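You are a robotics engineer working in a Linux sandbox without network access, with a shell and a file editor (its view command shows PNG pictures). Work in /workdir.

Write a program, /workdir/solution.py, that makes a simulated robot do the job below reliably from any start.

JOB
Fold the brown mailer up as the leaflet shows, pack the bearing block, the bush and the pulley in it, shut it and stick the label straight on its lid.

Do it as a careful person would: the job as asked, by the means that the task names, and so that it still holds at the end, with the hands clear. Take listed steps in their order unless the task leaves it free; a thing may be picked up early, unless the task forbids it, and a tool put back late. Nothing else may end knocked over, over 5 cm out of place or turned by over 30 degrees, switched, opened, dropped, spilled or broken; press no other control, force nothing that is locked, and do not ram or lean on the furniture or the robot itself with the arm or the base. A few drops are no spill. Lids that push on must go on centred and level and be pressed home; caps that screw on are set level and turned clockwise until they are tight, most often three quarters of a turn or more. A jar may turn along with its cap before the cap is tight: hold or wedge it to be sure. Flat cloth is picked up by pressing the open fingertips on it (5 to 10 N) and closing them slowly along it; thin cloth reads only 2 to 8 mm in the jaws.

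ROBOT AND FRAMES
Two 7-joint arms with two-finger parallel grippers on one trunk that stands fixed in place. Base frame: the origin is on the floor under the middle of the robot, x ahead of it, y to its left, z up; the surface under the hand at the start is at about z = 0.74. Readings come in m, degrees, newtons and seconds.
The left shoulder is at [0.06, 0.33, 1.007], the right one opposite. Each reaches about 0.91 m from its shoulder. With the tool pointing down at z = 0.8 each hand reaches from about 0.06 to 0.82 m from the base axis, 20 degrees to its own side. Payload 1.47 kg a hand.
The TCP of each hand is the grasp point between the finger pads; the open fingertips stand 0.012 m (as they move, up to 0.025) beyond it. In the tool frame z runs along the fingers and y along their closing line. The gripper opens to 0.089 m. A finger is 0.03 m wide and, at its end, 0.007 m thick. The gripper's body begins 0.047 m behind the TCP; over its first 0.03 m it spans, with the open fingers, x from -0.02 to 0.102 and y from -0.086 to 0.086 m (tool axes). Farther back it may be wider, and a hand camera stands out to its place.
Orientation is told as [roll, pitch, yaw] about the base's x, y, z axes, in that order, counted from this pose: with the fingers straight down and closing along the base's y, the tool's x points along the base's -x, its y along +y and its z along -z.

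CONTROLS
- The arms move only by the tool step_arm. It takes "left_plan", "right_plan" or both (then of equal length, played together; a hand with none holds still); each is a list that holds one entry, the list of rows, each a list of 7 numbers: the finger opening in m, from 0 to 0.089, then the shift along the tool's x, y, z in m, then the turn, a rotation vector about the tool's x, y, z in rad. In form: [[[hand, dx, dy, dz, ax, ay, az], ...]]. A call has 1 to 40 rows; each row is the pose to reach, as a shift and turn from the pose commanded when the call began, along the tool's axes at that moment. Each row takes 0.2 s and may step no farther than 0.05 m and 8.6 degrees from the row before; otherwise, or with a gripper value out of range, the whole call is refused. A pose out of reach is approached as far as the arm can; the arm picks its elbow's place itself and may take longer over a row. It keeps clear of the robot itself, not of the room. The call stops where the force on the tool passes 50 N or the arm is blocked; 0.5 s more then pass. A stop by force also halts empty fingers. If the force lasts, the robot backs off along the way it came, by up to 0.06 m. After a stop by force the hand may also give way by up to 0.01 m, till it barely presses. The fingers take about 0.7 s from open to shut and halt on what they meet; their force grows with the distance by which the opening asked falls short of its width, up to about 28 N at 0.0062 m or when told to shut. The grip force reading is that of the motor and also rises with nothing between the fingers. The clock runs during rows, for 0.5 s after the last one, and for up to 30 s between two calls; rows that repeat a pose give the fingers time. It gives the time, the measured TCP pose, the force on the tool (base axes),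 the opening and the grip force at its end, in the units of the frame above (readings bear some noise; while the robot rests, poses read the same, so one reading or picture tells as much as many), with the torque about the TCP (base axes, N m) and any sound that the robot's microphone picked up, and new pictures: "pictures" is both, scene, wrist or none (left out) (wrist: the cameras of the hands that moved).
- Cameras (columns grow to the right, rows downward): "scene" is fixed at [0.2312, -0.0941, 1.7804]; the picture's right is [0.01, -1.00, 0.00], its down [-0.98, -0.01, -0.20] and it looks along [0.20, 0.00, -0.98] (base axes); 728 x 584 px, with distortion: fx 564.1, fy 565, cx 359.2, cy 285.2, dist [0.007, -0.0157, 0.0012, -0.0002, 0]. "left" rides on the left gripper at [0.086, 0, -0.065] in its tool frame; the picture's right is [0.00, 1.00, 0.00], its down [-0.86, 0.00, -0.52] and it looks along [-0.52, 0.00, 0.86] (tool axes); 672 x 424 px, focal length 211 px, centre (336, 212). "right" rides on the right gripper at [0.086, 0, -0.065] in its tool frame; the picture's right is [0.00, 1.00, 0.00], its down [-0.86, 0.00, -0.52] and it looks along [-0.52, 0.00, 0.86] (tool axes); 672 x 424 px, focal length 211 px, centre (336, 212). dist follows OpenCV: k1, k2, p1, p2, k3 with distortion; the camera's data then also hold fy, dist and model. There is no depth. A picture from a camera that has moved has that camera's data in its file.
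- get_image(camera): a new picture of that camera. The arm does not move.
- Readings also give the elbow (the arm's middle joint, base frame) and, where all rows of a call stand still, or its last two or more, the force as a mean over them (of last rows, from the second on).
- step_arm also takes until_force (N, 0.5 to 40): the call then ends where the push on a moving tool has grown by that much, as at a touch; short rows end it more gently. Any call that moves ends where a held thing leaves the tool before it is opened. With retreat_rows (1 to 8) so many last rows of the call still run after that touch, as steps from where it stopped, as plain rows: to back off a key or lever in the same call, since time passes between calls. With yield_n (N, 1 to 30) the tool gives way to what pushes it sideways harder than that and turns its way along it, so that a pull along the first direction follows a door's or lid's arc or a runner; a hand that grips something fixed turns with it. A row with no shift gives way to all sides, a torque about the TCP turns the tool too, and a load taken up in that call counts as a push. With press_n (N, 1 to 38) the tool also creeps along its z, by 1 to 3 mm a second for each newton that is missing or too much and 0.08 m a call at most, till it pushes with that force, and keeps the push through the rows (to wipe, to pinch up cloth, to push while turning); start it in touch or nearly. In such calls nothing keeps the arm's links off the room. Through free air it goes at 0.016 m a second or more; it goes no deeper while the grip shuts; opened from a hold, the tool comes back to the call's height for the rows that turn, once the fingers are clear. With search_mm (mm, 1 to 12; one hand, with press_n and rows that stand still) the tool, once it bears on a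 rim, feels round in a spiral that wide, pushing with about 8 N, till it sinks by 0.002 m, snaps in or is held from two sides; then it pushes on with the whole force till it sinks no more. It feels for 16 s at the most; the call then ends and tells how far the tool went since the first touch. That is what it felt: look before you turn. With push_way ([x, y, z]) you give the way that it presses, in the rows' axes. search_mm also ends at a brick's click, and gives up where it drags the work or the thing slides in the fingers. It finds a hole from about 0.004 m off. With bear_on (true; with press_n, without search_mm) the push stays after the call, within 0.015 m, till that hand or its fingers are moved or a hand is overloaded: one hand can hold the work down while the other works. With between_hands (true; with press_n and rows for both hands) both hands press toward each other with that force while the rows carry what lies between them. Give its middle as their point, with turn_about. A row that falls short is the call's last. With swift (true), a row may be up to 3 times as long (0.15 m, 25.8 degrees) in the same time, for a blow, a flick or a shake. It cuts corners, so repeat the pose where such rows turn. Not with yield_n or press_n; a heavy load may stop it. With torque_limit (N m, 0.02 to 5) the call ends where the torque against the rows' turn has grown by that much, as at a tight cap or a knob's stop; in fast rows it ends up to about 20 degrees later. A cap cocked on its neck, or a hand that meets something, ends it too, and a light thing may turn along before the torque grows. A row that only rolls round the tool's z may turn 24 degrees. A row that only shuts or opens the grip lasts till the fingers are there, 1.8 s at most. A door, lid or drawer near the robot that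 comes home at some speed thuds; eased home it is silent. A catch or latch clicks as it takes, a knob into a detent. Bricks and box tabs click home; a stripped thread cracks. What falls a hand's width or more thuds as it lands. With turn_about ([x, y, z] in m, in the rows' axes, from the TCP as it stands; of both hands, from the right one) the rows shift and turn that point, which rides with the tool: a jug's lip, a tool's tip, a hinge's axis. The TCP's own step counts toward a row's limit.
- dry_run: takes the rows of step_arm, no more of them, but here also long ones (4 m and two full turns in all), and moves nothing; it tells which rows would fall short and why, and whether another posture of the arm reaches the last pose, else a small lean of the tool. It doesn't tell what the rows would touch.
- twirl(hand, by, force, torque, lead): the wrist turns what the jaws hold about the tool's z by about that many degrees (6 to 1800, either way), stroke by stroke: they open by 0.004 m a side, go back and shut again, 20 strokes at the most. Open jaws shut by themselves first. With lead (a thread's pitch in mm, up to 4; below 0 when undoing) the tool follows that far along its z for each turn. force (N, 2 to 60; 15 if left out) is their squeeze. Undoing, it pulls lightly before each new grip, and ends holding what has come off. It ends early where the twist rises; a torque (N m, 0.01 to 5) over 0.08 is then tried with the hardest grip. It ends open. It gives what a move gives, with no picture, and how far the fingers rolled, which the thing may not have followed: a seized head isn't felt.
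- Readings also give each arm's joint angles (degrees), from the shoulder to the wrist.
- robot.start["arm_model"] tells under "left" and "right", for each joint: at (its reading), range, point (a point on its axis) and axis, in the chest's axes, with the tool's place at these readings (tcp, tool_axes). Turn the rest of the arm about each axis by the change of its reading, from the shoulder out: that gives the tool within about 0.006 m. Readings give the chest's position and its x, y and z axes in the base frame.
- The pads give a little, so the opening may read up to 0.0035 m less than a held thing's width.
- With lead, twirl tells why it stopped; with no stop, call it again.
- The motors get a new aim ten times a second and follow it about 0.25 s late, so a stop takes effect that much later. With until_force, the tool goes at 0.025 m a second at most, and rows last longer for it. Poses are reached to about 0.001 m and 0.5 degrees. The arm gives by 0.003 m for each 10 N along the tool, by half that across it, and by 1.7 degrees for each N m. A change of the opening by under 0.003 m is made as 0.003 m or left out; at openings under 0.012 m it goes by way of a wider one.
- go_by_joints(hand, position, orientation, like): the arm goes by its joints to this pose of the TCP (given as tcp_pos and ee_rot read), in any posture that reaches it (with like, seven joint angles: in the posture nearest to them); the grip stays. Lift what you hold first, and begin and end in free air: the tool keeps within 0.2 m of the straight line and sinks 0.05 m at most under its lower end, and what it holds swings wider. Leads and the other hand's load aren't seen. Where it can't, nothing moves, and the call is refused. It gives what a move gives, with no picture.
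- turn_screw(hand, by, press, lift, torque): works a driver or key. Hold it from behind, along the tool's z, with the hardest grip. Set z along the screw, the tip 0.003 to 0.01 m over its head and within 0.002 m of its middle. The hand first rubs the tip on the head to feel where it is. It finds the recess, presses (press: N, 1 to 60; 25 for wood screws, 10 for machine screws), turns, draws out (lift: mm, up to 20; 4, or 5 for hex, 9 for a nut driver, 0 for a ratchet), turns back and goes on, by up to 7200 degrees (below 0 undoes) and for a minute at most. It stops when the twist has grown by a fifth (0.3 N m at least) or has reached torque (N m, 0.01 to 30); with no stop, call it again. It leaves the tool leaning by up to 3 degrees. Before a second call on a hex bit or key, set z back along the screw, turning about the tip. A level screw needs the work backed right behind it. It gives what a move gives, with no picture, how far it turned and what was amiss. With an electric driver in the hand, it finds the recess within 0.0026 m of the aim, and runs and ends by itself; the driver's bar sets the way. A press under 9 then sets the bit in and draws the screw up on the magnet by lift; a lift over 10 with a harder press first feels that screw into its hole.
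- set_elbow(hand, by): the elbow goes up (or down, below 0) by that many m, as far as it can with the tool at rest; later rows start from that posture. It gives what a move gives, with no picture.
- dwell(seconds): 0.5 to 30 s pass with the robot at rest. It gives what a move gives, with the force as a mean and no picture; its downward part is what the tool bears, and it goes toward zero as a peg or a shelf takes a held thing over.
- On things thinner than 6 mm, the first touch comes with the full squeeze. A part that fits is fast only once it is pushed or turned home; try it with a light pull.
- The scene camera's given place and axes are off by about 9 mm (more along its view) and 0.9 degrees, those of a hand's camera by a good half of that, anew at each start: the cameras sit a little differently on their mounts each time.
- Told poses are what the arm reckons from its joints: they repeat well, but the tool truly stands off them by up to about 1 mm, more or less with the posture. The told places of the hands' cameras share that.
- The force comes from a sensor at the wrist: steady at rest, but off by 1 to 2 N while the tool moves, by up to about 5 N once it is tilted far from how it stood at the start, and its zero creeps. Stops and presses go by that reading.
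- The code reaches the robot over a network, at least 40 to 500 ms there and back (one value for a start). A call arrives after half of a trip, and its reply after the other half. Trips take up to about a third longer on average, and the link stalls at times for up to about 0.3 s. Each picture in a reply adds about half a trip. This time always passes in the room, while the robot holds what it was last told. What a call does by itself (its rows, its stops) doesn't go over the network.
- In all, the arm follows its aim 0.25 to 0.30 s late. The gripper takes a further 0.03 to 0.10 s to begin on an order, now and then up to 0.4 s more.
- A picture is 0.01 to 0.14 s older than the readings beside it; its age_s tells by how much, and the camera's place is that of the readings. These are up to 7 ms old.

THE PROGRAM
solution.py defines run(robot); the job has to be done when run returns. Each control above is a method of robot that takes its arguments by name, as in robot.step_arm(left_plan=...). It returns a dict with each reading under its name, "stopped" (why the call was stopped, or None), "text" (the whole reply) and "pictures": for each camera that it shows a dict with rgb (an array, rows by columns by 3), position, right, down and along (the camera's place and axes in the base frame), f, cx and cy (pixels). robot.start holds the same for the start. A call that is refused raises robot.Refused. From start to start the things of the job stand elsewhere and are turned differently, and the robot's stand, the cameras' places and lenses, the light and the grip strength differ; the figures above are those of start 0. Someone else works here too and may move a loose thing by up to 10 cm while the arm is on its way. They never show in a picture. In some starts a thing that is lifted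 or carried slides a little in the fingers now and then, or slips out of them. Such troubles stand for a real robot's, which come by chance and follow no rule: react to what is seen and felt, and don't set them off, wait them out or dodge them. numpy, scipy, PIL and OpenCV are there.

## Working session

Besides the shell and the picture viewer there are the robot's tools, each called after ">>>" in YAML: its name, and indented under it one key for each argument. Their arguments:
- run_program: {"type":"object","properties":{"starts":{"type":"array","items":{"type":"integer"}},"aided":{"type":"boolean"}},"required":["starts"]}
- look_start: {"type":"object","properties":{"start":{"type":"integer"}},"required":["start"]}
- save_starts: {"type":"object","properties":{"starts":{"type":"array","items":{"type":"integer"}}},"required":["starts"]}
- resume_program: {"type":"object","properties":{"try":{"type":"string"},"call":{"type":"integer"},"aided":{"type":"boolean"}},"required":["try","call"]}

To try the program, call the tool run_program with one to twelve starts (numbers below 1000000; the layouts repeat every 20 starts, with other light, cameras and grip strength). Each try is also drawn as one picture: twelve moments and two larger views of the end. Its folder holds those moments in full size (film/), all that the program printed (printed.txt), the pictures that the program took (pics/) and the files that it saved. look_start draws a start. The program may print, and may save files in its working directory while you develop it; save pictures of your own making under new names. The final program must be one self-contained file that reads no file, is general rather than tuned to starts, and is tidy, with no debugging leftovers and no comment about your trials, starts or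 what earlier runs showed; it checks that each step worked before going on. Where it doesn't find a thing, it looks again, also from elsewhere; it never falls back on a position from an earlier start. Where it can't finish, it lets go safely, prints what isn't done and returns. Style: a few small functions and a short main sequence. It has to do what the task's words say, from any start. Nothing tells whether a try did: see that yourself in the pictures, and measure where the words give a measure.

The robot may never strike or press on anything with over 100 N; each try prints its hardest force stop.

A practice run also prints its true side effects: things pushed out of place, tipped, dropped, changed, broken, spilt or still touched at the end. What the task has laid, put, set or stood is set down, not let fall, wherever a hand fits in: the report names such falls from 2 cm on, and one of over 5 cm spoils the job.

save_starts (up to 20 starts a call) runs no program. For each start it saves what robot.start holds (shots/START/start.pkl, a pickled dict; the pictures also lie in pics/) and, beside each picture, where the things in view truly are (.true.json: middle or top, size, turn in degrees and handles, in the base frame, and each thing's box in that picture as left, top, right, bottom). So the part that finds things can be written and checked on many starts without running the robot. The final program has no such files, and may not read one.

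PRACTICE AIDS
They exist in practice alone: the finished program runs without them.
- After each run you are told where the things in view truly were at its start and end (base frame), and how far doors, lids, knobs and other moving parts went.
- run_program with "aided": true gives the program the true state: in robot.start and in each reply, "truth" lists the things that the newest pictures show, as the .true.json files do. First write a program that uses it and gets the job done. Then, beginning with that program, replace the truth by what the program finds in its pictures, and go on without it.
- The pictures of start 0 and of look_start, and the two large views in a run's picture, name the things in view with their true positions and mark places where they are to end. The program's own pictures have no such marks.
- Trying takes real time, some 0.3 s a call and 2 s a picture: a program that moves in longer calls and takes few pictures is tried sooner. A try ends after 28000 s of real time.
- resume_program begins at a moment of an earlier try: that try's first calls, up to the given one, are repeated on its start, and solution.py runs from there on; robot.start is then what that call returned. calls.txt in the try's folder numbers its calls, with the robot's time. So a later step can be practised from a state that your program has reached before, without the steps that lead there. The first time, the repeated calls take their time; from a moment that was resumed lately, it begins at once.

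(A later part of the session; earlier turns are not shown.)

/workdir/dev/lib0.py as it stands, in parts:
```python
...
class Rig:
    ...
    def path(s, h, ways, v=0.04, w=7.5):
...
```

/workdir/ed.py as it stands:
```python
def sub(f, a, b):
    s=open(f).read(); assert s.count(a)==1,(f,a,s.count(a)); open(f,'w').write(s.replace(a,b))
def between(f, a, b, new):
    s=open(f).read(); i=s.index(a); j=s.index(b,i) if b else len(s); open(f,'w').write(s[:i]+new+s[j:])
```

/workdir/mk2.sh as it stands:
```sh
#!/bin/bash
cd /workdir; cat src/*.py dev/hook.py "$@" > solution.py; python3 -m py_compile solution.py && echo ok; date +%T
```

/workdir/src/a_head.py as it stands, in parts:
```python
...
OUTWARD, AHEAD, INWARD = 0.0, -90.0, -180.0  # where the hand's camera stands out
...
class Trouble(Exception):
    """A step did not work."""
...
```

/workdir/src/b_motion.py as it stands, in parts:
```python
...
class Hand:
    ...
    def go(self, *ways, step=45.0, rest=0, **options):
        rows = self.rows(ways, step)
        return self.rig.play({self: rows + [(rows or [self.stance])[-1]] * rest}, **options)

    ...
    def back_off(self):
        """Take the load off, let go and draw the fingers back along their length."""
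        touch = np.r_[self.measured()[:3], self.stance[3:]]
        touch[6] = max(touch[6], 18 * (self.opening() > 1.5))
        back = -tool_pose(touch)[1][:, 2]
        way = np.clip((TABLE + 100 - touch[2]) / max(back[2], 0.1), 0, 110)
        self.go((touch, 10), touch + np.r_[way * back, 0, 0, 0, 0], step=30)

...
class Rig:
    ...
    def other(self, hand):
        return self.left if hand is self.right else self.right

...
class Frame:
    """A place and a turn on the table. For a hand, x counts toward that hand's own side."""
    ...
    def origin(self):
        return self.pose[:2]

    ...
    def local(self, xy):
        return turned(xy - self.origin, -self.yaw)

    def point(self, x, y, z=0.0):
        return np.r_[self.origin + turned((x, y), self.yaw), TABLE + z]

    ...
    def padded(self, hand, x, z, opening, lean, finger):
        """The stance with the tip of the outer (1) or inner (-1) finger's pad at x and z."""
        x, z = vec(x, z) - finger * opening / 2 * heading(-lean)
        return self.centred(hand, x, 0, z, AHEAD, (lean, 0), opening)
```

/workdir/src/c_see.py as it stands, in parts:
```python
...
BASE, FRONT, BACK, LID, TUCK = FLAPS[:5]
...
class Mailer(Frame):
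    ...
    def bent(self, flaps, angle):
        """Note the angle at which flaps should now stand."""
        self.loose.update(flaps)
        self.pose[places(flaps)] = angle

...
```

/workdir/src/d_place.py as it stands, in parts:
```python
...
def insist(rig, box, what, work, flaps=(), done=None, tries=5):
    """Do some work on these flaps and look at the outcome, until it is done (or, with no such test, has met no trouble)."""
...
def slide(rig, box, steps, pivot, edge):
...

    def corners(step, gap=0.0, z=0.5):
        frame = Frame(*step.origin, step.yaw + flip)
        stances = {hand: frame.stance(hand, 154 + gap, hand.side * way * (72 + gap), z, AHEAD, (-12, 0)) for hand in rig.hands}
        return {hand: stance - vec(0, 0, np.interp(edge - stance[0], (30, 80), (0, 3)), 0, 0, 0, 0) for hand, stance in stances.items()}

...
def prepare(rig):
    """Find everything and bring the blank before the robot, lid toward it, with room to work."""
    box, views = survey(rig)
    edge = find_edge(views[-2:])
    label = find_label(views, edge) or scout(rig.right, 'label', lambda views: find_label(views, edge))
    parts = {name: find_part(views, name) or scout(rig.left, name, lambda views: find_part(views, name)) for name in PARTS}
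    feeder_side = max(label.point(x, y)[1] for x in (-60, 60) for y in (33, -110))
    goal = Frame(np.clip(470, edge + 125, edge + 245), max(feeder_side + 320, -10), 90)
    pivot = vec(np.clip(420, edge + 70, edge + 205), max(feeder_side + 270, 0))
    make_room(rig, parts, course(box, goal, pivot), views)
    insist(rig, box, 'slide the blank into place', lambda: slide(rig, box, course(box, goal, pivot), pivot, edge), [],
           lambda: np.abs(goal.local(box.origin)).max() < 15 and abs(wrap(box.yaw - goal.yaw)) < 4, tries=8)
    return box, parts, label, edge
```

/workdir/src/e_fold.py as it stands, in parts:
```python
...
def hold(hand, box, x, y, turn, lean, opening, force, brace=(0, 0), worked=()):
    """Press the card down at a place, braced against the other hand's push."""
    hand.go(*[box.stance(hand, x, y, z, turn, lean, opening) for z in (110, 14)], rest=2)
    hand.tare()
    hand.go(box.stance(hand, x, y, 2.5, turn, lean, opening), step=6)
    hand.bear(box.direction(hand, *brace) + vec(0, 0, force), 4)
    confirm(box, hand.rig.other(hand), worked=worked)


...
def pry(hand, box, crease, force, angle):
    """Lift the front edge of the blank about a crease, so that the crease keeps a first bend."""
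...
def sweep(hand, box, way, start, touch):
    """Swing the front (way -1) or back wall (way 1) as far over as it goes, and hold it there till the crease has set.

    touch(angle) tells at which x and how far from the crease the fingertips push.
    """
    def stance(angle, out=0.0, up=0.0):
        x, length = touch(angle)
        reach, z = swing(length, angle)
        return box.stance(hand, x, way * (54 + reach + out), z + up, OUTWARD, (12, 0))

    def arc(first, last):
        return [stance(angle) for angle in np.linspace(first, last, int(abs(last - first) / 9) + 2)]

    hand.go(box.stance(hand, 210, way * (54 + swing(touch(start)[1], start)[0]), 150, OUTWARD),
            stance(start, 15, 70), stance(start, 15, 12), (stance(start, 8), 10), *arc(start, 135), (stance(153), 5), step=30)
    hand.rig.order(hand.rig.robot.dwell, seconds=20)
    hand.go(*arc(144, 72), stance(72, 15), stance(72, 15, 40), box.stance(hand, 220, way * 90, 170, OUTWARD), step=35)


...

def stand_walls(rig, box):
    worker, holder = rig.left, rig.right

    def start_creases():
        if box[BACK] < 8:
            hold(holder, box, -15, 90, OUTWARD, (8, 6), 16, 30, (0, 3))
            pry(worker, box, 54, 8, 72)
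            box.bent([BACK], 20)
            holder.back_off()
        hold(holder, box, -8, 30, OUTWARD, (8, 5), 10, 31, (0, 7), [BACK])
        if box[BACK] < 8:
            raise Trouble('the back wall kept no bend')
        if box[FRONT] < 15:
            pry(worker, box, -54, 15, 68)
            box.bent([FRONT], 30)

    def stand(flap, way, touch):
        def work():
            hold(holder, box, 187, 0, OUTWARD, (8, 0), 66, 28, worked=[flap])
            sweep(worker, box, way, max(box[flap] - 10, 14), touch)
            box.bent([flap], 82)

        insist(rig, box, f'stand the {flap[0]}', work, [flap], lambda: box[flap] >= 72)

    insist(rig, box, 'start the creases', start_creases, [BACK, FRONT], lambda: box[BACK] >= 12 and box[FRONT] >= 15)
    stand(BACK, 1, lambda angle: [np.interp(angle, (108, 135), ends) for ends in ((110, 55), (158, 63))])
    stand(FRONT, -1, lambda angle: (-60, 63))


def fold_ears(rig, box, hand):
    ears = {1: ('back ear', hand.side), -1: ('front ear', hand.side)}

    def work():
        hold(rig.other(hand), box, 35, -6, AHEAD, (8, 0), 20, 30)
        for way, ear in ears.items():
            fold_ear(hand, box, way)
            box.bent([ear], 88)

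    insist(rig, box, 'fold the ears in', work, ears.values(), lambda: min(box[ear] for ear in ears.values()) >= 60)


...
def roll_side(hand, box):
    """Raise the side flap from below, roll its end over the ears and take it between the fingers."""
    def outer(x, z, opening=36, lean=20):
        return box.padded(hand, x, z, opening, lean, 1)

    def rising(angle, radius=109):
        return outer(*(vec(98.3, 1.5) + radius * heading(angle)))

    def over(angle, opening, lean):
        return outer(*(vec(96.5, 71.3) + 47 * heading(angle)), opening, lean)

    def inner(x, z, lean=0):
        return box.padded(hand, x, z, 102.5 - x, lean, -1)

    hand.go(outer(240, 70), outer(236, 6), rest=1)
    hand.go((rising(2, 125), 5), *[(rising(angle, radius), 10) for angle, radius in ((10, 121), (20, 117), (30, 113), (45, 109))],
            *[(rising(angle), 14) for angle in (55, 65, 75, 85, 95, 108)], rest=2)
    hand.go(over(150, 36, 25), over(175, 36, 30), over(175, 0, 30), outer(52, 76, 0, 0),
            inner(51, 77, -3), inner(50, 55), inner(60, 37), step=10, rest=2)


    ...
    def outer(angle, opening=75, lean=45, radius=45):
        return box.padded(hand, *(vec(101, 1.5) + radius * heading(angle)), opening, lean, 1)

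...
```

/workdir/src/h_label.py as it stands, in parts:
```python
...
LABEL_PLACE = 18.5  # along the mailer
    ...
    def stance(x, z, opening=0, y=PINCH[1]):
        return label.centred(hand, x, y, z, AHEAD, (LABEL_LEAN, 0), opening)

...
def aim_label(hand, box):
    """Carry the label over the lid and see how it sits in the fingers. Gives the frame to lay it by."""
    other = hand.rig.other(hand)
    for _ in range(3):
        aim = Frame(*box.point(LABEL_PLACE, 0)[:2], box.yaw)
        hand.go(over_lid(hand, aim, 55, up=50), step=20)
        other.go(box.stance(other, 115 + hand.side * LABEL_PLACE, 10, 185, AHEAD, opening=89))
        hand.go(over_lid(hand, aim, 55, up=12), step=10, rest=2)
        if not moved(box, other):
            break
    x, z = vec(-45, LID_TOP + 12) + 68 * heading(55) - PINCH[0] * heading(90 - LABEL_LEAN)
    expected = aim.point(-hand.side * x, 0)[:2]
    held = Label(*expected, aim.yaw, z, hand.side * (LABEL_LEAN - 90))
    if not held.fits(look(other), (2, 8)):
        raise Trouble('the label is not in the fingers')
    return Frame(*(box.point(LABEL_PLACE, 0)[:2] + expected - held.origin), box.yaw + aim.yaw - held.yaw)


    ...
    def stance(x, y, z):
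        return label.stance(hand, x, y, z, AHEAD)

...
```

```bash
cd /workdir; for s in 23 25 26 27 30; do echo "-- $s"; sed -n '/===== slide the blank/,/===== start the/p' runs/115_start$s/log.txt | cut -c1-150 | grep "LOOK insp\|slide<prepare [lr] tip.*\] [0-9]\.\|drag" | awk '{$2="";print}' | sed 's/ err.*//; s/LOOK inspect<prepare//'; done
```

```text
-- 23
40  slide<prepare l tip [-166. -84.4] 16.5
40  slide<prepare r tip [-166. 83.8] 15.7
44  slide<prepare l tip [-111.9 219. ] 6.1
44  slide<prepare r tip [ 97.4 -130.9] 4.2
49   [0.79, 0.72] at [ 377. 25. -150.6] tilt 0
50  slide<prepare l tip [-165.6 -84.8] 16.2
53  slide<prepare l tip [-206.1 112.5] 5.7
53  slide<prepare r tip [-94.4 -67.6] 4.4
58   [0.78, 0.79] at [412. 37. 173.7] tilt 0
59  slide<prepare r tip [-166.4 84.6] 15.9
62  slide<prepare l tip [-200.5 -12.7] 5.8
62  slide<prepare r tip [-149.1 16.2] 4.3
67   [0.82, 0.77] at [424. 40. 164.3] tilt 0
68  slide<prepare l tip [-164.8 -83.6] 16.7
68  slide<prepare r tip [-166.4 84.2] 15.6
71  slide<prepare l tip [-185.2 -38.2] 6.0
71  slide<prepare r tip [-155.2 46.4] 4.5
76   [0.82, 0.79] at [436. 46. 157.6] tilt 0
77  slide<prepare r tip [165.5 -83.9] 15.3
81  slide<prepare l tip [ 94. -109.1] 5.2
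81  slide<prepare r tip [168.7 123.7] 4.7
87   [0.8, 0.82] at [465. 10. 89.4] tilt 0
-- 25
40  slide<prepare l tip [-166.7 83.8] 15.5
40  slide<prepare r tip [-166.8 -84.6] 14.8
44  slide<prepare l tip [ -62.1 -213.8] 2.8
44  slide<prepare r tip [-29.6 125.4] 3.9
50   [0.72, 0.73] at [452. -20. 22.4] tilt 0
51  slide<prepare l tip [165.2 -84. ] 15.2
51  slide<prepare r tip [166.2 84.1] 13.8
55  slide<prepare l tip [184. 194.8] 3.6
55  slide<prepare r tip [ 77.2 -39.1] 4.2
60   [0.71, 0.75] at [494. 63. 74.3] tilt 0
61  slide<prepare r tip [166.7 84.2] 15.4
64  slide<prepare l tip [175.2 -5.2] 3.8
64  slide<prepare r tip [170.3 55.9] 4.4
69   [0.74, 0.74] at [487. 88. 86.6] tilt 0
70  slide<prepare l tip [166.2 -83.5] 15.0
73  slide<prepare l tip [146.2 -51.2] 4.0
73  slide<prepare r tip [178.7 82.3] 4.3
78   [0.75, 0.76] at [478. 83. 88.9] tilt 0
-- 26
40  slide<prepare r tip [-165.9 83.3] 15.6
44  slide<prepare l tip [-125. 99.9] 4.5
44  slide<prepare r tip [-148. -120.9] 4.5
49   [0.84, 0.8] at [454. 52. 168.5] tilt 0
50  slide<prepare r tip [-166. 84.] 15.4
53  slide<prepare l tip [-159.1 -13. ] 4.1
53  slide<prepare r tip [-185. 55.5] 4.1
58   [0.81, 0.74] at [453. 43. 161.4] tilt 0
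59  slide<prepare r tip [-166.2 83.8] 15.1
62  slide<prepare l tip [-156.2 -36.6] 4.3
62  slide<prepare r tip [-178.9 65.3] 4.2
67   [0.78, 0.8] at [452. 37. 157.8] tilt 0
68  slide<prepare r tip [166.2 -84.3] 15.8
72  slide<prepare l tip [ 95.5 -80.9] 4.3
72  slide<prepare r tip [164.9 154.2] 4.3
77   [0.87, 0.74] at [500. -5. 105.2] tilt 0
78  slide<prepare r tip [166. -84.1] 15.3
81  slide<prepare l tip [176.4 62.1] 4.6
81  slide<prepare r tip [169.4 -1.1] 4.3
86   [0.81, 0.75] at [487. -20. 96.9] tilt 0
87  slide<prepare r tip [165.3 -84. ] 15.5
90  slide<prepare l tip [178.8 71.2] 5.0
90  slide<prepare r tip [152.4 -40.2] 4.0
95   [0.78, 0.75] at [475. -17. 92.3] tilt 0
-- 27
7  slide<prepare r tip [-166.3 -83.8] 15.6
11  slide<prepare l tip [ 13.7 -186.2] 4.2
11  slide<prepare r tip [-189.1 117. ] 4.8
16   [0.85, 0.91] at [439. 41. 27.3] tilt 0
17  slide<prepare l tip [166. -83.7] 14.8
17  slide<prepare r tip [165.7 83.8] 16.0
21  slide<prepare l tip [204.8 164.6] 4.0
21  slide<prepare r tip [ 75.5 -46.7] 5.4
26   [0.86, 0.85] at [468. 121. 90.] tilt 0
-- 30
29  slide<prepare r tip [-165.8 -84.5] 14.9
33  slide<prepare l tip [-145.8 -200.6] 2.0
33  slide<prepare r tip [-70.2 74.5] 3.7
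39   [0.73, 0.74] at [456. -33. 23.] tilt 0
40  slide<prepare l tip [166.1 -84.1] 14.9
44  slide<prepare l tip [152.9 131.9] 4.0
44  slide<prepare r tip [ 108.6 -101.3] 4.0
49   [0.73, 0.86] at [500. -4. 77.3] tilt 0
50  slide<prepare r tip [165.3 85.1] 15.5
53  slide<prepare l tip [159. -12.2] 4.0
53  slide<prepare r tip [182.7 66.4] 4.5
58   [0.75, 0.79] at [480. -2. 86.] tilt 0
```

```bash
cd /workdir; cp -r src old/src5; cat ed.py; cat > /tmp/e.py <<'E'
import sys; sys.path.insert(0, '/workdir')
from ed import *
sub('src/d_place.py', "def corners(step, gap=0.0, z=0.5):", "def corners(step, gap=0.0, z=-0.7):")
sub('src/d_place.py', "tries=8)", "tries=10)")
sub('src/e_fold.py', "    hand.go(*[box.stance(hand, x, y, z, turn, lean, opening) for z in (110, 14)], rest=2)",
    "    hand.go(*[box.stance(hand, x, y - aside, z, turn, lean, opening) for aside, z in ((25, 110), (0, 14))], rest=2)")
sub('src/e_fold.py', "*arc(start, 135), (stance(153), 5)", "*arc(start, 126), *arc(126, 140), (stance(153), 5)")
between('src/e_fold.py', "def stand_walls(rig, box):", "def fold_ears(", '''def start_creases(worker, holder, box):
    if box[BACK] < 8:
        hold(holder, box, -15, 90, OUTWARD, (8, 6), 16, 28, (0, 3))
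        pry(worker, box, 54, 8, 72)
        box.bent([BACK], 20)
        holder.back_off()
    hold(holder, box, -8, 30, OUTWARD, (8, 5), 10, 28, (0, 7), [BACK])
    if box[BACK] < 8:
        raise Trouble('the back wall kept no bend')
    if box[FRONT] < 15:
        pry(worker, box, -54, 15, 68)
        box.bent([FRONT], 30)


def stand_walls(rig, box):
    def stand(hand, flap, way, touch):
        def work():
            hold(rig.other(hand), box, 187, 0, OUTWARD, (8, 0), 66, 28, worked=[flap])
            sweep(hand, box, way, max(box[flap] - 10, 14), touch)
            box.bent([flap], 82)

        insist(rig, box, f'stand the {flap[0]}', work, [flap], lambda: box[flap] >= 72)

    insist(rig, box, 'start the creases', lambda: start_creases(rig.left, rig.right, box), [BACK, FRONT],
           lambda: box[BACK] >= 12 and box[FRONT] >= 15)
    farther = rig.right if box.origin[1] > 30 else rig.left
    stand(farther, BACK, 1, lambda angle: [np.interp(angle, (126, 140), ends) for ends in ((110, 55), (158, 63))])
    stand(rig.left, FRONT, -1, lambda angle: (-60, 63))


''')
sub('src/e_fold.py', """    def inner(x, z, lean=0):
        return box.padded(hand, x, z, 102.5 - x, lean, -1)
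""", """    def inner(x, z, opening, lean=0):
        return box.padded(hand, x, z, opening, lean, -1)
""")
sub('src/e_fold.py', """outer(52, 76, 0, 0),
            inner(51, 77, -3), inner(50, 55), inner(60, 37), step=10, rest=2)""", """outer(52, 76, 0, 0), inner(51, 77, 58, -3), step=10, rest=3)
    hand.go(inner(50, 55, 58), inner(60, 37, 42.5), step=10, rest=2)""")
sub('src/h_label.py', """    return Frame(*(box.point(LABEL_PLACE, 0)[:2] + expected - held.origin), box.yaw + aim.yaw - held.yaw)""",
"""    along, across = aim.local(expected) - aim.local(held.origin)
    along -= np.clip(along, -5, 5)  # so much may be the label's droop
    return Frame(*box.point(LABEL_PLACE + along, across)[:2], box.yaw + aim.yaw - held.yaw)""")
E
python3 /tmp/e.py; grep -n "def fold_ears" -B3 src/e_fold.py; ./mk2.sh
```

```text
def sub(f, a, b):
    s=open(f).read(); assert s.count(a)==1,(f,a,s.count(a)); open(f,'w').write(s.replace(a,b))
def between(f, a, b, new):
    s=open(f).read(); i=s.index(a); j=s.index(b,i) if b else len(s); open(f,'w').write(s[:i]+new+s[j:])
105-    stand(rig.left, FRONT, -1, lambda angle: (-60, 63))
106-
107-
108:def fold_ears(rig, box, hand):
ok
17:58:50
```

>>> run_program:
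  starts: [24,21,22,29,31,33]
  aided: true

```text
start 24: the program ran to its end; ended at 101 s after 52 calls; force stops 0; side effects: none; picture: runs/122_start24/film.png
truly, at the start (base frame, m): brown mailer middle [0.404, 0.135, 0.741], turned -104.0 degrees; bearing block middle [0.618, 0.259, 0.748], turned -12.0 degrees; brown mailer inside top [0.407, 0.134, 0.743], turned -104.0 degrees; bush middle [0.514, 0.471, 0.748], turned -173.0 degrees; pulley middle [0.353, 0.366, 0.748], turned 162.0 degrees; label middle [0.559, -0.231, 0.815], turned -73.0 degrees; brown mailer right back ear middle [0.457, -0.001, 0.741], turned to 0.0 degrees (shut 90.0, open 0.0); brown mailer right lid wing middle [0.542, -0.013, 0.741], turned to 0.0 degrees (shut 90.0, open 0.0); brown mailer back wall middle [0.487, 0.114, 0.741], turned to -0.0 degrees (shut 90.0, open 0.0); brown mailer right outer wall middle [0.373, 0.008, 0.741], turned to -0.0 degrees (shut 90.0, open 0.0); brown mailer right wall top middle [0.364, -0.026, 0.741], turned to 0.0 degrees (shut 90.0, open 0.0); brown mailer lid middle [0.568, 0.094, 0.741], turned to -0.0 degrees (shut 90.0, open 0.0); brown mailer right inner wall middle [0.356, -0.059, 0.741], turned to 0.0 degrees (shut 90.0, open 0.0); brown mailer right front ear middle [0.294, 0.039, 0.741], turned to -0.0 degrees (shut 90.0, open 0.0); brown mailer tuck flap middle [0.646, 0.075, 0.741], turned to -0.0 degrees (shut 90.0, open 0.0); brown mailer front wall middle [0.321, 0.155, 0.741], turned to 0.0 degrees (shut 90.0, open 0.0)
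truly, at the end (base frame, m): brown mailer middle [0.438, 0.161, 0.742], turned 153.0 degrees; bearing block middle [0.622, 0.52, 0.748], turned 0.0 degrees; brown mailer inside top [0.437, 0.157, 0.743], turned 153.0 degrees; bush middle [0.427, 0.52, 0.748], turned -173.0 degrees; pulley middle [0.332, 0.56, 0.748], turned 163.0 degrees; brown mailer right back ear middle [0.294, 0.14, 0.742], turned to 0.0 degrees (shut 90.0, open 0.0); brown mailer left front ear middle [0.582, 0.182, 0.742], turned to 0.0 degrees (shut 90.0, open 0.0); brown mailer right outer wall middle [0.323, 0.22, 0.742], turned to -0.0 degrees (shut 90.0, open 0.0); brown mailer left outer wall middle [0.554, 0.102, 0.742], turned to 0.0 degrees (shut 90.0, open 0.0); brown mailer right wall top middle [0.292, 0.236, 0.742], turned to 0.1 degrees (shut 90.0, open 0.0); brown mailer left wall top middle [0.585, 0.086, 0.742], turned to 0.1 degrees (shut 90.0, open 0.0); brown mailer right lid wing middle [0.263, 0.06, 0.742], turned to 0.0 degrees (shut 90.0, open 0.0); brown mailer right inner wall middle [0.261, 0.252, 0.742], turned to 0.0 degrees (shut 90.0, open 0.0); brown mailer left inner wall middle [0.616, 0.07, 0.742], turned to 0.0 degrees (shut 90.0, open 0.0); brown mailer front wall middle [0.477, 0.237, 0.742], turned to 0.0 degrees (shut 90.0, open 0.0); brown mailer back wall middle [0.399, 0.085, 0.742], turned to -0.0 degrees (shut 90.0, open 0.0)
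truly, parts that move: brown mailer right back ear turns from 90 (shut) to 0 (open) degrees: 0 at the start, 0 to 0 on the way, 0 at the end; brown mailer right lid wing turns from 90 (shut) to 0 (open) degrees: 0 at the start, 0 to 0 on the way, 0 at the end; brown mailer back wall turns from 90 (shut) to 0 (open) degrees: -0 at the start, -0 to -0 on the way, -0 at the end; brown mailer right outer wall turns from 90 (shut) to 0 (open) degrees: -0 at the start, -0 to -0 on the way, -0 at the end; brown mailer right wall top turns from 90 (shut) to 0 (open) degrees: 0 at the start, 0 to 0.1 on the way, 0.1 at the end; brown mailer lid turns from 90 (shut) to 0 (open) degrees: -0 at the start, -0 to -0 on the way, 0 at the end; brown mailer right inner wall turns from 90 (shut) to 0 (open) degrees: 0 at the start, 0 to 0 on the way, 0 at the end; brown mailer right front ear turns from 90 (shut) to 0 (open) degrees: -0 at the start, -0 to -0 on the way, -0 at the end
survey err [ 0.1 -0.3] 0.2 [0.79, 0.87, 0.76, 0.69, 0.88, 0.8] [ 4.1 -2.4  4.7 -0.3 -0.3 -0.3] [ 2.7  4.8  1.9  0.3 -0.1 -0.1]
stand back: a pose is out of reach
stand back: a pose is out of reach
stand back: a pose is out of reach
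stand back: a pose is out of reach
Gave up: lost sight of the mailer. Not done: fold the mailer, pack the parts, shut the lid, stick the label on.
steps intplac@39 end@52
label [-287.5  292.7] yaw -46 [0.815, 0.816]

start 21: the program ran to its end; ended at 820 s after 409 calls; force stops 0; side effects: none; picture: runs/122_start21/film.png
truly, at the start (base frame, m): brown mailer middle [0.484, -0.053, 0.741], turned 29.0 degrees; bearing block middle [0.358, 0.299, 0.748], turned 106.0 degrees; brown mailer inside top [0.482, -0.049, 0.743], turned 29.0 degrees; bush middle [0.582, 0.371, 0.748], turned 116.0 degrees; pulley middle [0.556, 0.282, 0.748], turned 98.0 degrees; label middle [0.542, -0.422, 0.815], turned -76.0 degrees; brown mailer left front ear middle [0.421, -0.184, 0.741], turned to -0.0 degrees (shut 90.0, open 0.0); brown mailer right lid wing middle [0.497, 0.149, 0.741], turned to 0.0 degrees (shut 90.0, open 0.0); brown mailer left outer wall middle [0.37, -0.116, 0.741], turned to -0.0 degrees (shut 90.0, open 0.0); brown mailer left wall top middle [0.34, -0.133, 0.741], turned to -0.0 degrees (shut 90.0, open 0.0); brown mailer front wall middle [0.525, -0.127, 0.741], turned to 0.0 degrees (shut 90.0, open 0.0); brown mailer left inner wall middle [0.31, -0.15, 0.741], turned to 0.0 degrees (shut 90.0, open 0.0); brown mailer right back ear middle [0.546, 0.078, 0.741], turned to 0.0 degrees (shut 90.0, open 0.0); brown mailer left back ear middle [0.339, -0.037, 0.741], turned to 0.0 degrees (shut 90.0, open 0.0); brown mailer right inner wall middle [0.657, 0.044, 0.741], turned to 0.0 degrees (shut 90.0, open 0.0); brown mailer tuck flap middle [0.362, 0.165, 0.741], turned to -0.0 degrees (shut 90.0, open 0.0)
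truly, at the end (base frame, m): label middle [0.474, 0.023, 0.804], turned -95.0 degrees; brown mailer right wall top middle [0.481, 0.098, 0.805], turned to 88.0 degrees (shut 90.0, open 0.0); brown mailer left wall top middle [0.459, -0.091, 0.805], turned to 89.0 degrees (shut 90.0, open 0.0); brown mailer right outer wall middle [0.481, 0.102, 0.773], turned to 89.6 degrees (shut 90.0, open 0.0); brown mailer left outer wall middle [0.458, -0.094, 0.773], turned to 89.6 degrees (shut 90.0, open 0.0); brown mailer right lid wing middle [0.479, 0.09, 0.779], turned to 91.3 degrees (shut 90.0, open 0.0); brown mailer right inner wall middle [0.48, 0.095, 0.774], turned to 91.3 degrees (shut 90.0, open 0.0); brown mailer left lid wing middle [0.459, -0.082, 0.779], turned to 90.9 degrees (shut 90.0, open 0.0); brown mailer left inner wall middle [0.459, -0.087, 0.774], turned to 90.3 degrees (shut 90.0, open 0.0); brown mailer lid middle [0.47, 0.004, 0.802], turned to 91.3 degrees (shut 90.0, open 0.0); brown mailer front wall middle [0.524, -0.002, 0.773], turned to 89.2 degrees (shut 90.0, open 0.0); brown mailer tuck flap middle [0.521, -0.002, 0.772], turned to 88.2 degrees (shut 90.0, open 0.0); brown mailer back wall middle [0.417, 0.01, 0.773], turned to 91.2 degrees (shut 90.0, open 0.0); label feeder middle [0.591, -0.41, 0.777], turned -76.0 degrees; leaflet middle [0.878, 0.047, 0.873], turned -86.0 degrees
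truly, parts that move: brown mailer left front ear turns from 90 (shut) to 0 (open) degrees: -0 at the start, -7.9 to 165.1 on the way, 89.5 at the end; brown mailer right lid wing turns from 90 (shut) to 0 (open) degrees: 0 at the start, 0 to 172 on the way, 91.3 at the end; brown mailer left outer wall turns from 90 (shut) to 0 (open) degrees: -0 at the start, -0.1 to 90.4 on the way, 89.6 at the end; brown mailer left wall top turns from 90 (shut) to 0 (open) degrees: -0 at the start, -0.6 to 93.4 on the way, 89 at the end; brown mailer front wall turns from 90 (shut) to 0 (open) degrees: 0 at the start, 0 to 140.2 on the way, 89.2 at the end; brown mailer left inner wall turns from 90 (shut) to 0 (open) degrees: 0 at the start, -0.1 to 134.3 on the way, 90.3 at the end; brown mailer right back ear turns from 90 (shut) to 0 (open) degrees: 0 at the start, -23.1 to 163.2 on the way, 89.5 at the end; brown mailer left back ear turns from 90 (shut) to 0 (open) degrees: 0 at the start, -23.1 to 159.9 on the way, 89.5 at the end
survey err [0.2 0.2] -0.2 [0.9, 0.84, 0.85, 0.83, 0.87, 0.83] [-3.7 -1.8 -9.7 -0.1  0.  -0.3] [-2.7 -0.4  9.  -0.1  0.2 -0.1]
slide the blank into place: a pose is out of reach
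87 t=166 LOOK inspect<stand_walls [0.75, 0.7] BAD at [472.   -2.   88.1] tilt 24 err [-0.1 -4.5 -0.2] fw=29/78 bw=24/1
stand the back wall: the mailer has moved
197 t=434 LOOK confirm<hold_wall [0.64] BAD at [469.    3.   83.7] tilt 0 err [-0.1 -2.5 -0.7] fw=90/88 bw=86/88 feR=80/-99 beR=84/-99
The mailer is folded, packed, shut and labelled.
steps intplac@32 thecrea@57 bacwall@87 frowall@109 earin@121 earin@136 sidwall@151 sidwall@194 beabloc@227 thebush@248 thepull@268 thetuck@297 thewing@307 thewing@318 thelid@328 thelid@342 labon@369 end@409
label [19.3 -1.7] yaw 2 [0.802, 0.806]

start 22: the program ran to its end; ended at 800 s after 413 calls; force stops 0; side effects: none; picture: runs/122_start22/film.png
truly, at the start (base frame, m): brown mailer middle [0.572, 0.009, 0.741], turned 157.0 degrees; bearing block middle [0.687, 0.416, 0.748], turned 42.0 degrees; brown mailer inside top [0.571, 0.005, 0.743], turned 157.0 degrees; bush middle [0.48, 0.245, 0.748], turned -42.0 degrees; pulley middle [0.708, 0.242, 0.748], turned -138.0 degrees; label middle [0.603, -0.288, 0.815], turned -111.0 degrees; brown mailer lid middle [0.507, -0.148, 0.741], turned to -0.0 degrees (shut 90.0, open 0.0); brown mailer back wall middle [0.539, -0.07, 0.741], turned to -0.0 degrees (shut 90.0, open 0.0); brown mailer right lid wing middle [0.405, -0.106, 0.741], turned to 0.0 degrees (shut 90.0, open 0.0); brown mailer right back ear middle [0.43, -0.023, 0.741], turned to 0.0 degrees (shut 90.0, open 0.0); brown mailer tuck flap middle [0.477, -0.222, 0.741], turned to -0.0 degrees (shut 90.0, open 0.0); brown mailer left lid wing middle [0.609, -0.19, 0.741], turned to 0.0 degrees (shut 90.0, open 0.0); brown mailer left back ear middle [0.65, -0.114, 0.741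], turned to 0.0 degrees (shut 90.0, open 0.0); brown mailer right outer wall middle [0.452, 0.059, 0.741], turned to -0.0 degrees (shut 90.0, open 0.0); brown mailer right wall top middle [0.42, 0.072, 0.741], turned to 0.0 degrees (shut 90.0, open 0.0); brown mailer left outer wall middle [0.692, -0.041, 0.741], turned to -0.0 degrees (shut 90.0, open 0.0)
truly, at the end (base frame, m): label middle [0.456, 0.114, 0.804], turned -84.0 degrees; brown mailer left wall top middle [0.466, 0.0, 0.805], turned to 85.0 degrees (shut 90.0, open 0.0); brown mailer right wall top middle [0.446, 0.19, 0.805], turned to 88.1 degrees (shut 90.0, open 0.0); brown mailer left outer wall middle [0.466, -0.003, 0.773], turned to 89.6 degrees (shut 90.0, open 0.0); brown mailer left lid wing middle [0.464, 0.009, 0.779], turned to 90.9 degrees (shut 90.0, open 0.0); brown mailer right outer wall middle [0.446, 0.193, 0.773], turned to 89.6 degrees (shut 90.0, open 0.0); brown mailer left inner wall middle [0.466, 0.004, 0.774], turned to 94.3 degrees (shut 90.0, open 0.0); brown mailer right lid wing middle [0.446, 0.181, 0.779], turned to 91.4 degrees (shut 90.0, open 0.0); brown mailer right inner wall middle [0.447, 0.186, 0.774], turned to 91.2 degrees (shut 90.0, open 0.0); brown mailer lid middle [0.456, 0.095, 0.802], turned to 91.3 degrees (shut 90.0, open 0.0); brown mailer front wall middle [0.51, 0.101, 0.773], turned to 89.2 degrees (shut 90.0, open 0.0); brown mailer tuck flap middle [0.507, 0.1, 0.772], turned to 88.3 degrees (shut 90.0, open 0.0); brown mailer back wall middle [0.403, 0.089, 0.773], turned to 91.2 degrees (shut 90.0, open 0.0); label feeder middle [0.65, -0.305, 0.777], turned -111.0 degrees
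truly, parts that move: brown mailer lid turns from 90 (shut) to 0 (open) degrees: -0 at the start, -8.3 to 91.4 on the way, 91.3 at the end; brown mailer back wall turns from 90 (shut) to 0 (open) degrees: -0 at the start, -0 to 144.9 on the way, 91.2 at the end; brown mailer right lid wing turns from 90 (shut) to 0 (open) degrees: 0 at the start, 0 to 172 on the way, 91.4 at the end; brown mailer right back ear turns from 90 (shut) to 0 (open) degrees: 0 at the start, -20 to 165.3 on the way, 89.5 at the end; brown mailer tuck flap turns from 90 (shut) to 0 (open) degrees: -0 at the start, -0 to 115.7 on the way, 88.3 at the end; brown mailer left lid wing turns from 90 (shut) to 0 (open) degrees: 0 at the start, -9.9 to 172 on the way, 90.9 at the end; brown mailer left back ear turns from 90 (shut) to 0 (open) degrees: 0 at the start, -20 to 165.5 on the way, 89.5 at the end; brown mailer right outer wall turns from 90 (shut) to 0 (open) degrees: -0 at the start, -0 to 90.4 on the way, 89.6 at the end
survey err [ 0.  -0.8] -0.1 [0.88, 0.86, 0.86, 0.8, 0.88, 0.82] [ 3.1  1.7  1.7  0.3  0.  -0.2] [ 0.9  3.4  9.9  0.  -0.2 -0.1]
94 t=169 LOOK inspect<stand_walls [0.48, 0.57] BAD at [463.   96.   91.9] tilt 25 err [-0.4 -4.6 -0.1] fw=25/80 bw=28/1
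stand the back wall: the mailer has moved
The mailer is folded, packed, shut and labelled.
steps intplac@36 thecrea@64 bacwall@94 frowall@117 earin@129 earin@144 sidwall@159 sidwall@202 beabloc@232 thebush@253 thepull@273 thetuck@302 thewing@312 thewing@322 thelid@332 thelid@346 labon@373 end@413
label [18.9 -1.9] yaw 0 [0.802, 0.806]

start 29: the program ran to its end; ended at 791 s after 413 calls; force stops 0; side effects: none; picture: runs/122_start29/film.png
truly, at the start (base frame, m): brown mailer middle [0.481, -0.018, 0.741], turned 7.0 degrees; bearing block middle [0.335, 0.265, 0.748], turned -49.0 degrees; brown mailer inside top [0.48, -0.014, 0.743], turned 7.0 degrees; bush middle [0.349, 0.419, 0.748], turned -90.0 degrees; pulley middle [0.576, 0.288, 0.748], turned -41.0 degrees; label middle [0.31, -0.226, 0.815], turned -118.0 degrees; brown mailer front wall middle [0.491, -0.102, 0.741], turned to 0.0 degrees (shut 90.0, open 0.0); brown mailer left front ear middle [0.373, -0.115, 0.741], turned to -0.0 degrees (shut 90.0, open 0.0); brown mailer left outer wall middle [0.352, -0.033, 0.741], turned to -0.0 degrees (shut 90.0, open 0.0); brown mailer back wall middle [0.47, 0.067, 0.741], turned to -0.0 degrees (shut 90.0, open 0.0); brown mailer left wall top middle [0.317, -0.037, 0.741], turned to 0.0 degrees (shut 90.0, open 0.0); brown mailer right front ear middle [0.609, -0.087, 0.741], turned to -0.0 degrees (shut 90.0, open 0.0); brown mailer left back ear middle [0.353, 0.052, 0.741], turned to 0.0 degrees (shut 90.0, open 0.0); brown mailer right outer wall middle [0.61, -0.002, 0.741], turned to -0.0 degrees (shut 90.0, open 0.0); label feeder middle [0.354, -0.25, 0.777], turned -118.0 degrees; brown mailer left inner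 wall middle [0.283, -0.041, 0.741], turned to 0.0 degrees (shut 90.0, open 0.0)
truly, at the end (base frame, m): label middle [0.454, 0.178, 0.804], turned -84.0 degrees; brown mailer right wall top middle [0.446, 0.255, 0.805], turned to 88.5 degrees (shut 90.0, open 0.0); brown mailer left wall top middle [0.465, 0.065, 0.805], turned to 87.1 degrees (shut 90.0, open 0.0); brown mailer right outer wall middle [0.446, 0.258, 0.773], turned to 89.6 degrees (shut 90.0, open 0.0); brown mailer right lid wing middle [0.446, 0.246, 0.779], turned to 90.8 degrees (shut 90.0, open 0.0); brown mailer right inner wall middle [0.446, 0.251, 0.774], turned to 90.9 degrees (shut 90.0, open 0.0); brown mailer left outer wall middle [0.465, 0.062, 0.773], turned to 89.6 degrees (shut 90.0, open 0.0); brown mailer left lid wing middle [0.463, 0.074, 0.779], turned to 90.5 degrees (shut 90.0, open 0.0); brown mailer left inner wall middle [0.464, 0.069, 0.774], turned to 92.2 degrees (shut 90.0, open 0.0); brown mailer lid middle [0.455, 0.16, 0.802], turned to 91.3 degrees (shut 90.0, open 0.0); brown mailer front wall middle [0.509, 0.165, 0.773], turned to 89.2 degrees (shut 90.0, open 0.0); brown mailer back wall middle [0.402, 0.155, 0.773], turned to 91.2 degrees (shut 90.0, open 0.0); label feeder middle [0.354, -0.25, 0.777], turned -118.0 degrees; leaflet middle [0.848, 0.0, 0.873], turned -102.0 degrees
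truly, parts that move: brown mailer front wall turns from 90 (shut) to 0 (open) degrees: 0 at the start, 0 to 141.3 on the way, 89.2 at the end; brown mailer left front ear turns from 90 (shut) to 0 (open) degrees: -0 at the start, -10.1 to 164.9 on the way, 89.5 at the end; brown mailer left outer wall turns from 90 (shut) to 0 (open) degrees: -0 at the start, -0.4 to 90.4 on the way, 89.6 at the end; brown mailer back wall turns from 90 (shut) to 0 (open) degrees: -0 at the start, -0 to 144.4 on the way, 91.2 at the end; brown mailer left wall top turns from 90 (shut) to 0 (open) degrees: 0 at the start, -0.6 to 95 on the way, 87.1 at the end; brown mailer right front ear turns from 90 (shut) to 0 (open) degrees: -0 at the start, -1.1 to 164.8 on the way, 89.5 at the end; brown mailer left back ear turns from 90 (shut) to 0 (open) degrees: 0 at the start, -18.8 to 164.2 on the way, 89.5 at the end; brown mailer right outer wall turns from 90 (shut) to 0 (open) degrees: -0 at the start, -0 to 90.4 on the way, 89.6 at the end
survey err [0.4 0.4] -0.3 [0.89, 0.9, 0.86, 0.86, 0.91, 0.91] [ 1.8  0.7 -3.1 -0.2 -0.7  0.7] [-3.6 -0.8  2.5  0.3  0.6 -0.2]
93 t=167 LOOK inspect<stand_walls [0.55, 0.56] BAD at [461.  161.   91.2] tilt 24 err [ 0.7 -5.3 -0.1] fw=25/32 bw=28/1
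stand the back wall: the mailer has moved
The mailer is folded, packed, shut and labelled.
steps intplac@39 thecrea@59 bacwall@93 frowall@115 earin@127 earin@142 sidwall@157 sidwall@201 beabloc@231 thebush@251 thepull@272 thetuck@301 thewing@311 thewing@321 thelid@331 thelid@345 labon@373 end@413
label [18.  -0.8] yaw 0 [0.802, 0.806]

start 31: the program ran to its end; ended at 870 s after 412 calls; force stops 0; side effects: none; picture: runs/122_start31/film.png
truly, at the start (base frame, m): brown mailer middle [0.422, 0.001, 0.741], turned -145.0 degrees; bearing block middle [0.544, 0.202, 0.748], turned 149.0 degrees; brown mailer inside top [0.424, -0.002, 0.743], turned -145.0 degrees; bush middle [0.281, 0.262, 0.748], turned -123.0 degrees; pulley middle [0.616, 0.336, 0.748], turned -85.0 degrees; label middle [0.469, -0.401, 0.815], turned -66.0 degrees; brown mailer back wall middle [0.471, -0.069, 0.741], turned to -0.0 degrees (shut 90.0, open 0.0); brown mailer lid middle [0.52, -0.137, 0.741], turned to -0.0 degrees (shut 90.0, open 0.0); brown mailer right back ear middle [0.374, -0.136, 0.741], turned to 0.0 degrees (shut 90.0, open 0.0); brown mailer right lid wing middle [0.43, -0.201, 0.741], turned to 0.0 degrees (shut 90.0, open 0.0); brown mailer right outer wall middle [0.316, -0.074, 0.741], turned to -0.0 degrees (shut 90.0, open 0.0); brown mailer left back ear middle [0.567, 0.001, 0.741], turned to 0.0 degrees (shut 90.0, open 0.0); brown mailer left lid wing middle [0.61, -0.073, 0.741], turned to 0.0 degrees (shut 90.0, open 0.0); brown mailer tuck flap middle [0.566, -0.202, 0.741], turned to -0.0 degrees (shut 90.0, open 0.0); brown mailer right wall top middle [0.287, -0.094, 0.741], turned to 0.0 degrees (shut 90.0, open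 0.0); brown mailer front wall middle [0.373, 0.071, 0.741], turned to 0.0 degrees (shut 90.0, open 0.0)
truly, at the end (base frame, m): label middle [0.462, 0.033, 0.804], turned -88.0 degrees; brown mailer left wall top middle [0.464, -0.082, 0.805], turned to 85.3 degrees (shut 90.0, open 0.0); brown mailer right wall top middle [0.46, 0.109, 0.805], turned to 86.6 degrees (shut 90.0, open 0.0); brown mailer left outer wall middle [0.464, -0.085, 0.773], turned to 89.6 degrees (shut 90.0, open 0.0); brown mailer right outer wall middle [0.46, 0.112, 0.773], turned to 89.6 degrees (shut 90.0, open 0.0); brown mailer left inner wall middle [0.464, -0.078, 0.774], turned to 94.0 degrees (shut 90.0, open 0.0); brown mailer left lid wing middle [0.463, -0.071, 0.779], turned to 95.8 degrees (shut 90.0, open 0.0); brown mailer right lid wing middle [0.459, 0.1, 0.779], turned to 91.4 degrees (shut 90.0, open 0.0); brown mailer right inner wall middle [0.46, 0.105, 0.774], turned to 92.8 degrees (shut 90.0, open 0.0); brown mailer lid middle [0.462, 0.014, 0.802], turned to 91.3 degrees (shut 90.0, open 0.0); label feeder middle [0.515, -0.38, 0.777], turned -66.0 degrees; brown mailer front wall middle [0.516, 0.015, 0.773], turned to 89.2 degrees (shut 90.0, open 0.0); brown mailer back wall middle [0.409, 0.012, 0.773], turned to 91.2 degrees (shut 90.0, open 0.0); leaflet middle [0.779, -0.034, 0.873], turned -74.0 degrees
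truly, parts that move: brown mailer back wall turns from 90 (shut) to 0 (open) degrees: -0 at the start, -0 to 145.1 on the way, 91.2 at the end; brown mailer lid turns from 90 (shut) to 0 (open) degrees: -0 at the start, -5.9 to 91.4 on the way, 91.3 at the end; brown mailer right back ear turns from 90 (shut) to 0 (open) degrees: 0 at the start, -20.5 to 166.4 on the way, 89.5 at the end; brown mailer right lid wing turns from 90 (shut) to 0 (open) degrees: 0 at the start, 0 to 172 on the way, 91.4 at the end; brown mailer right outer wall turns from 90 (shut) to 0 (open) degrees: -0 at the start, -0.1 to 90.4 on the way, 89.6 at the end; brown mailer left back ear turns from 90 (shut) to 0 (open) degrees: 0 at the start, -20.5 to 166.1 on the way, 89.5 at the end; brown mailer left lid wing turns from 90 (shut) to 0 (open) degrees: 0 at the start, -8.6 to 172 on the way, 95.8 at the end; brown mailer tuck flap turns from 90 (shut) to 0 (open) degrees: -0 at the start, -0 to 117.3 on the way, 88.3 at the end
survey err [-1.3 -0. ] 0.0 [0.87, 0.89, 0.85, 0.84, 0.88, 0.85] [ 1.4  4.7 -5.7  0.1  0.3  0.3] [ 4.4  4.2  6.3 -0.8  0.1  0.2]
309 t=661 LOOK inspect<bend [0.67, 0.81] BAD at [463.   14.   91.7] tilt 0 err [-0.   1.5 -0.6] t=60/-99 rR=90/86 rL=90/87 iwR=90/94 wR=76/92
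The mailer is folded, packed, shut and labelled.
steps intplac@39 thecrea@59 bacwall@87 frowall@100 earin@112 earin@127 sidwall@142 sidwall@187 beabloc@219 thebush@239 thepull@259 thetuck@288 thewing@298 thewing@320 thelid@330 thelid@344 labon@371 end@412
label [19.  -0.4] yaw 1 [0.802, 0.806]

start 33: the program ran to its end; ended at 823 s after 420 calls; force stops 0; side effects: none; picture: runs/122_start33/film.png
truly, at the start (base frame, m): brown mailer middle [0.539, 0.003, 0.741], turned 87.0 degrees; bearing block middle [0.393, 0.309, 0.748], turned 70.0 degrees; brown mailer inside top [0.535, 0.003, 0.743], turned 87.0 degrees; bush middle [0.334, 0.391, 0.748], turned 81.0 degrees; pulley middle [0.44, 0.409, 0.748], turned 122.0 degrees; label middle [0.331, -0.193, 0.815], turned -116.0 degrees; brown mailer lid middle [0.369, 0.011, 0.741], turned to -0.0 degrees (shut 90.0, open 0.0); brown mailer left lid wing middle [0.364, -0.099, 0.741], turned to 0.0 degrees (shut 90.0, open 0.0); brown mailer back wall middle [0.453, 0.007, 0.741], turned to -0.0 degrees (shut 90.0, open 0.0); brown mailer right lid wing middle [0.374, 0.121, 0.741], turned to 0.0 degrees (shut 90.0, open 0.0); brown mailer left back ear middle [0.449, -0.112, 0.741], turned to 0.0 degrees (shut 90.0, open 0.0); label feeder middle [0.376, -0.215, 0.777], turned -116.0 degrees; brown mailer tuck flap middle [0.289, 0.014, 0.741], turned to -0.0 degrees (shut 90.0, open 0.0); brown mailer right back ear middle [0.46, 0.125, 0.741], turned to 0.0 degrees (shut 90.0, open 0.0); brown mailer right inner wall middle [0.548, 0.202, 0.741], turned to 0.0 degrees (shut 90.0, open 0.0); brown mailer right wall top middle [0.546, 0.168, 0.741], turned to 0.0 degrees (shut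 90.0, open 0.0)
truly, at the end (base frame, m): label middle [0.469, 0.209, 0.804], turned -87.0 degrees; brown mailer right wall top middle [0.464, 0.286, 0.805], turned to 87.3 degrees (shut 90.0, open 0.0); brown mailer right lid wing middle [0.463, 0.278, 0.779], turned to 90.9 degrees (shut 90.0, open 0.0); brown mailer right outer wall middle [0.464, 0.29, 0.773], turned to 89.6 degrees (shut 90.0, open 0.0); brown mailer right inner wall middle [0.464, 0.282, 0.774], turned to 92.0 degrees (shut 90.0, open 0.0); brown mailer left wall top middle [0.475, 0.096, 0.805], turned to 90.1 degrees (shut 90.0, open 0.0); brown mailer lid middle [0.469, 0.191, 0.802], turned to 91.3 degrees (shut 90.0, open 0.0); brown mailer left outer wall middle [0.475, 0.093, 0.773], turned to 89.6 degrees (shut 90.0, open 0.0); brown mailer left lid wing middle [0.473, 0.105, 0.779], turned to 91.1 degrees (shut 90.0, open 0.0); brown mailer left inner wall middle [0.474, 0.1, 0.774], turned to 89.2 degrees (shut 90.0, open 0.0); brown mailer front wall middle [0.524, 0.194, 0.773], turned to 89.2 degrees (shut 90.0, open 0.0); brown mailer back wall middle [0.416, 0.188, 0.773], turned to 91.2 degrees (shut 90.0, open 0.0); label feeder middle [0.376, -0.215, 0.777], turned -116.0 degrees; leaflet middle [0.885, 0.202, 0.873], turned -75.0 degrees
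truly, parts that move: brown mailer lid turns from 90 (shut) to 0 (open) degrees: -0 at the start, -8.6 to 91.5 on the way, 91.3 at the end; brown mailer left lid wing turns from 90 (shut) to 0 (open) degrees: 0 at the start, -10.7 to 172 on the way, 91.1 at the end; brown mailer back wall turns from 90 (shut) to 0 (open) degrees: -0 at the start, -0 to 142.9 on the way, 91.2 at the end; brown mailer right lid wing turns from 90 (shut) to 0 (open) degrees: 0 at the start, 0 to 172 on the way, 90.9 at the end; brown mailer left back ear turns from 90 (shut) to 0 (open) degrees: 0 at the start, -14.1 to 164.7 on the way, 89.5 at the end; brown mailer tuck flap turns from 90 (shut) to 0 (open) degrees: -0 at the start, -0 to 117.5 on the way, 88.3 at the end; brown mailer right back ear turns from 90 (shut) to 0 (open) degrees: 0 at the start, -14.1 to 166 on the way, 89.5 at the end; brown mailer right inner wall turns from 90 (shut) to 0 (open) degrees: 0 at the start, 0 to 131.8 on the way, 92 at the end
survey err [-1.7 -0.7] -0.0 [0.77, 0.72, 0.77, 0.81, 0.8, 0.81] [  1.8   0.5 -13.6   0.1   0.    0.9] [ 2.8  4.6 -4.4 -0.3  0.2  0.2]
42 t=66 LOOK confirm<slide [0.56, 0.57] BAD at [539.    3.   87.1] tilt 0 err [-2.1  2.7 -0.1] 
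The mailer is folded, packed, shut and labelled.
steps intplac@39 thecrea@49 bacwall@81 frowall@93 earin@105 earin@120 sidwall@135 sidwall@180 beabloc@216 thebush@236 thepull@265 thetuck@294 thewing@304 thewing@314 thelid@324 thelid@352 labon@380 end@420
label [18.  -1.1] yaw -0 [0.802, 0.806]
```

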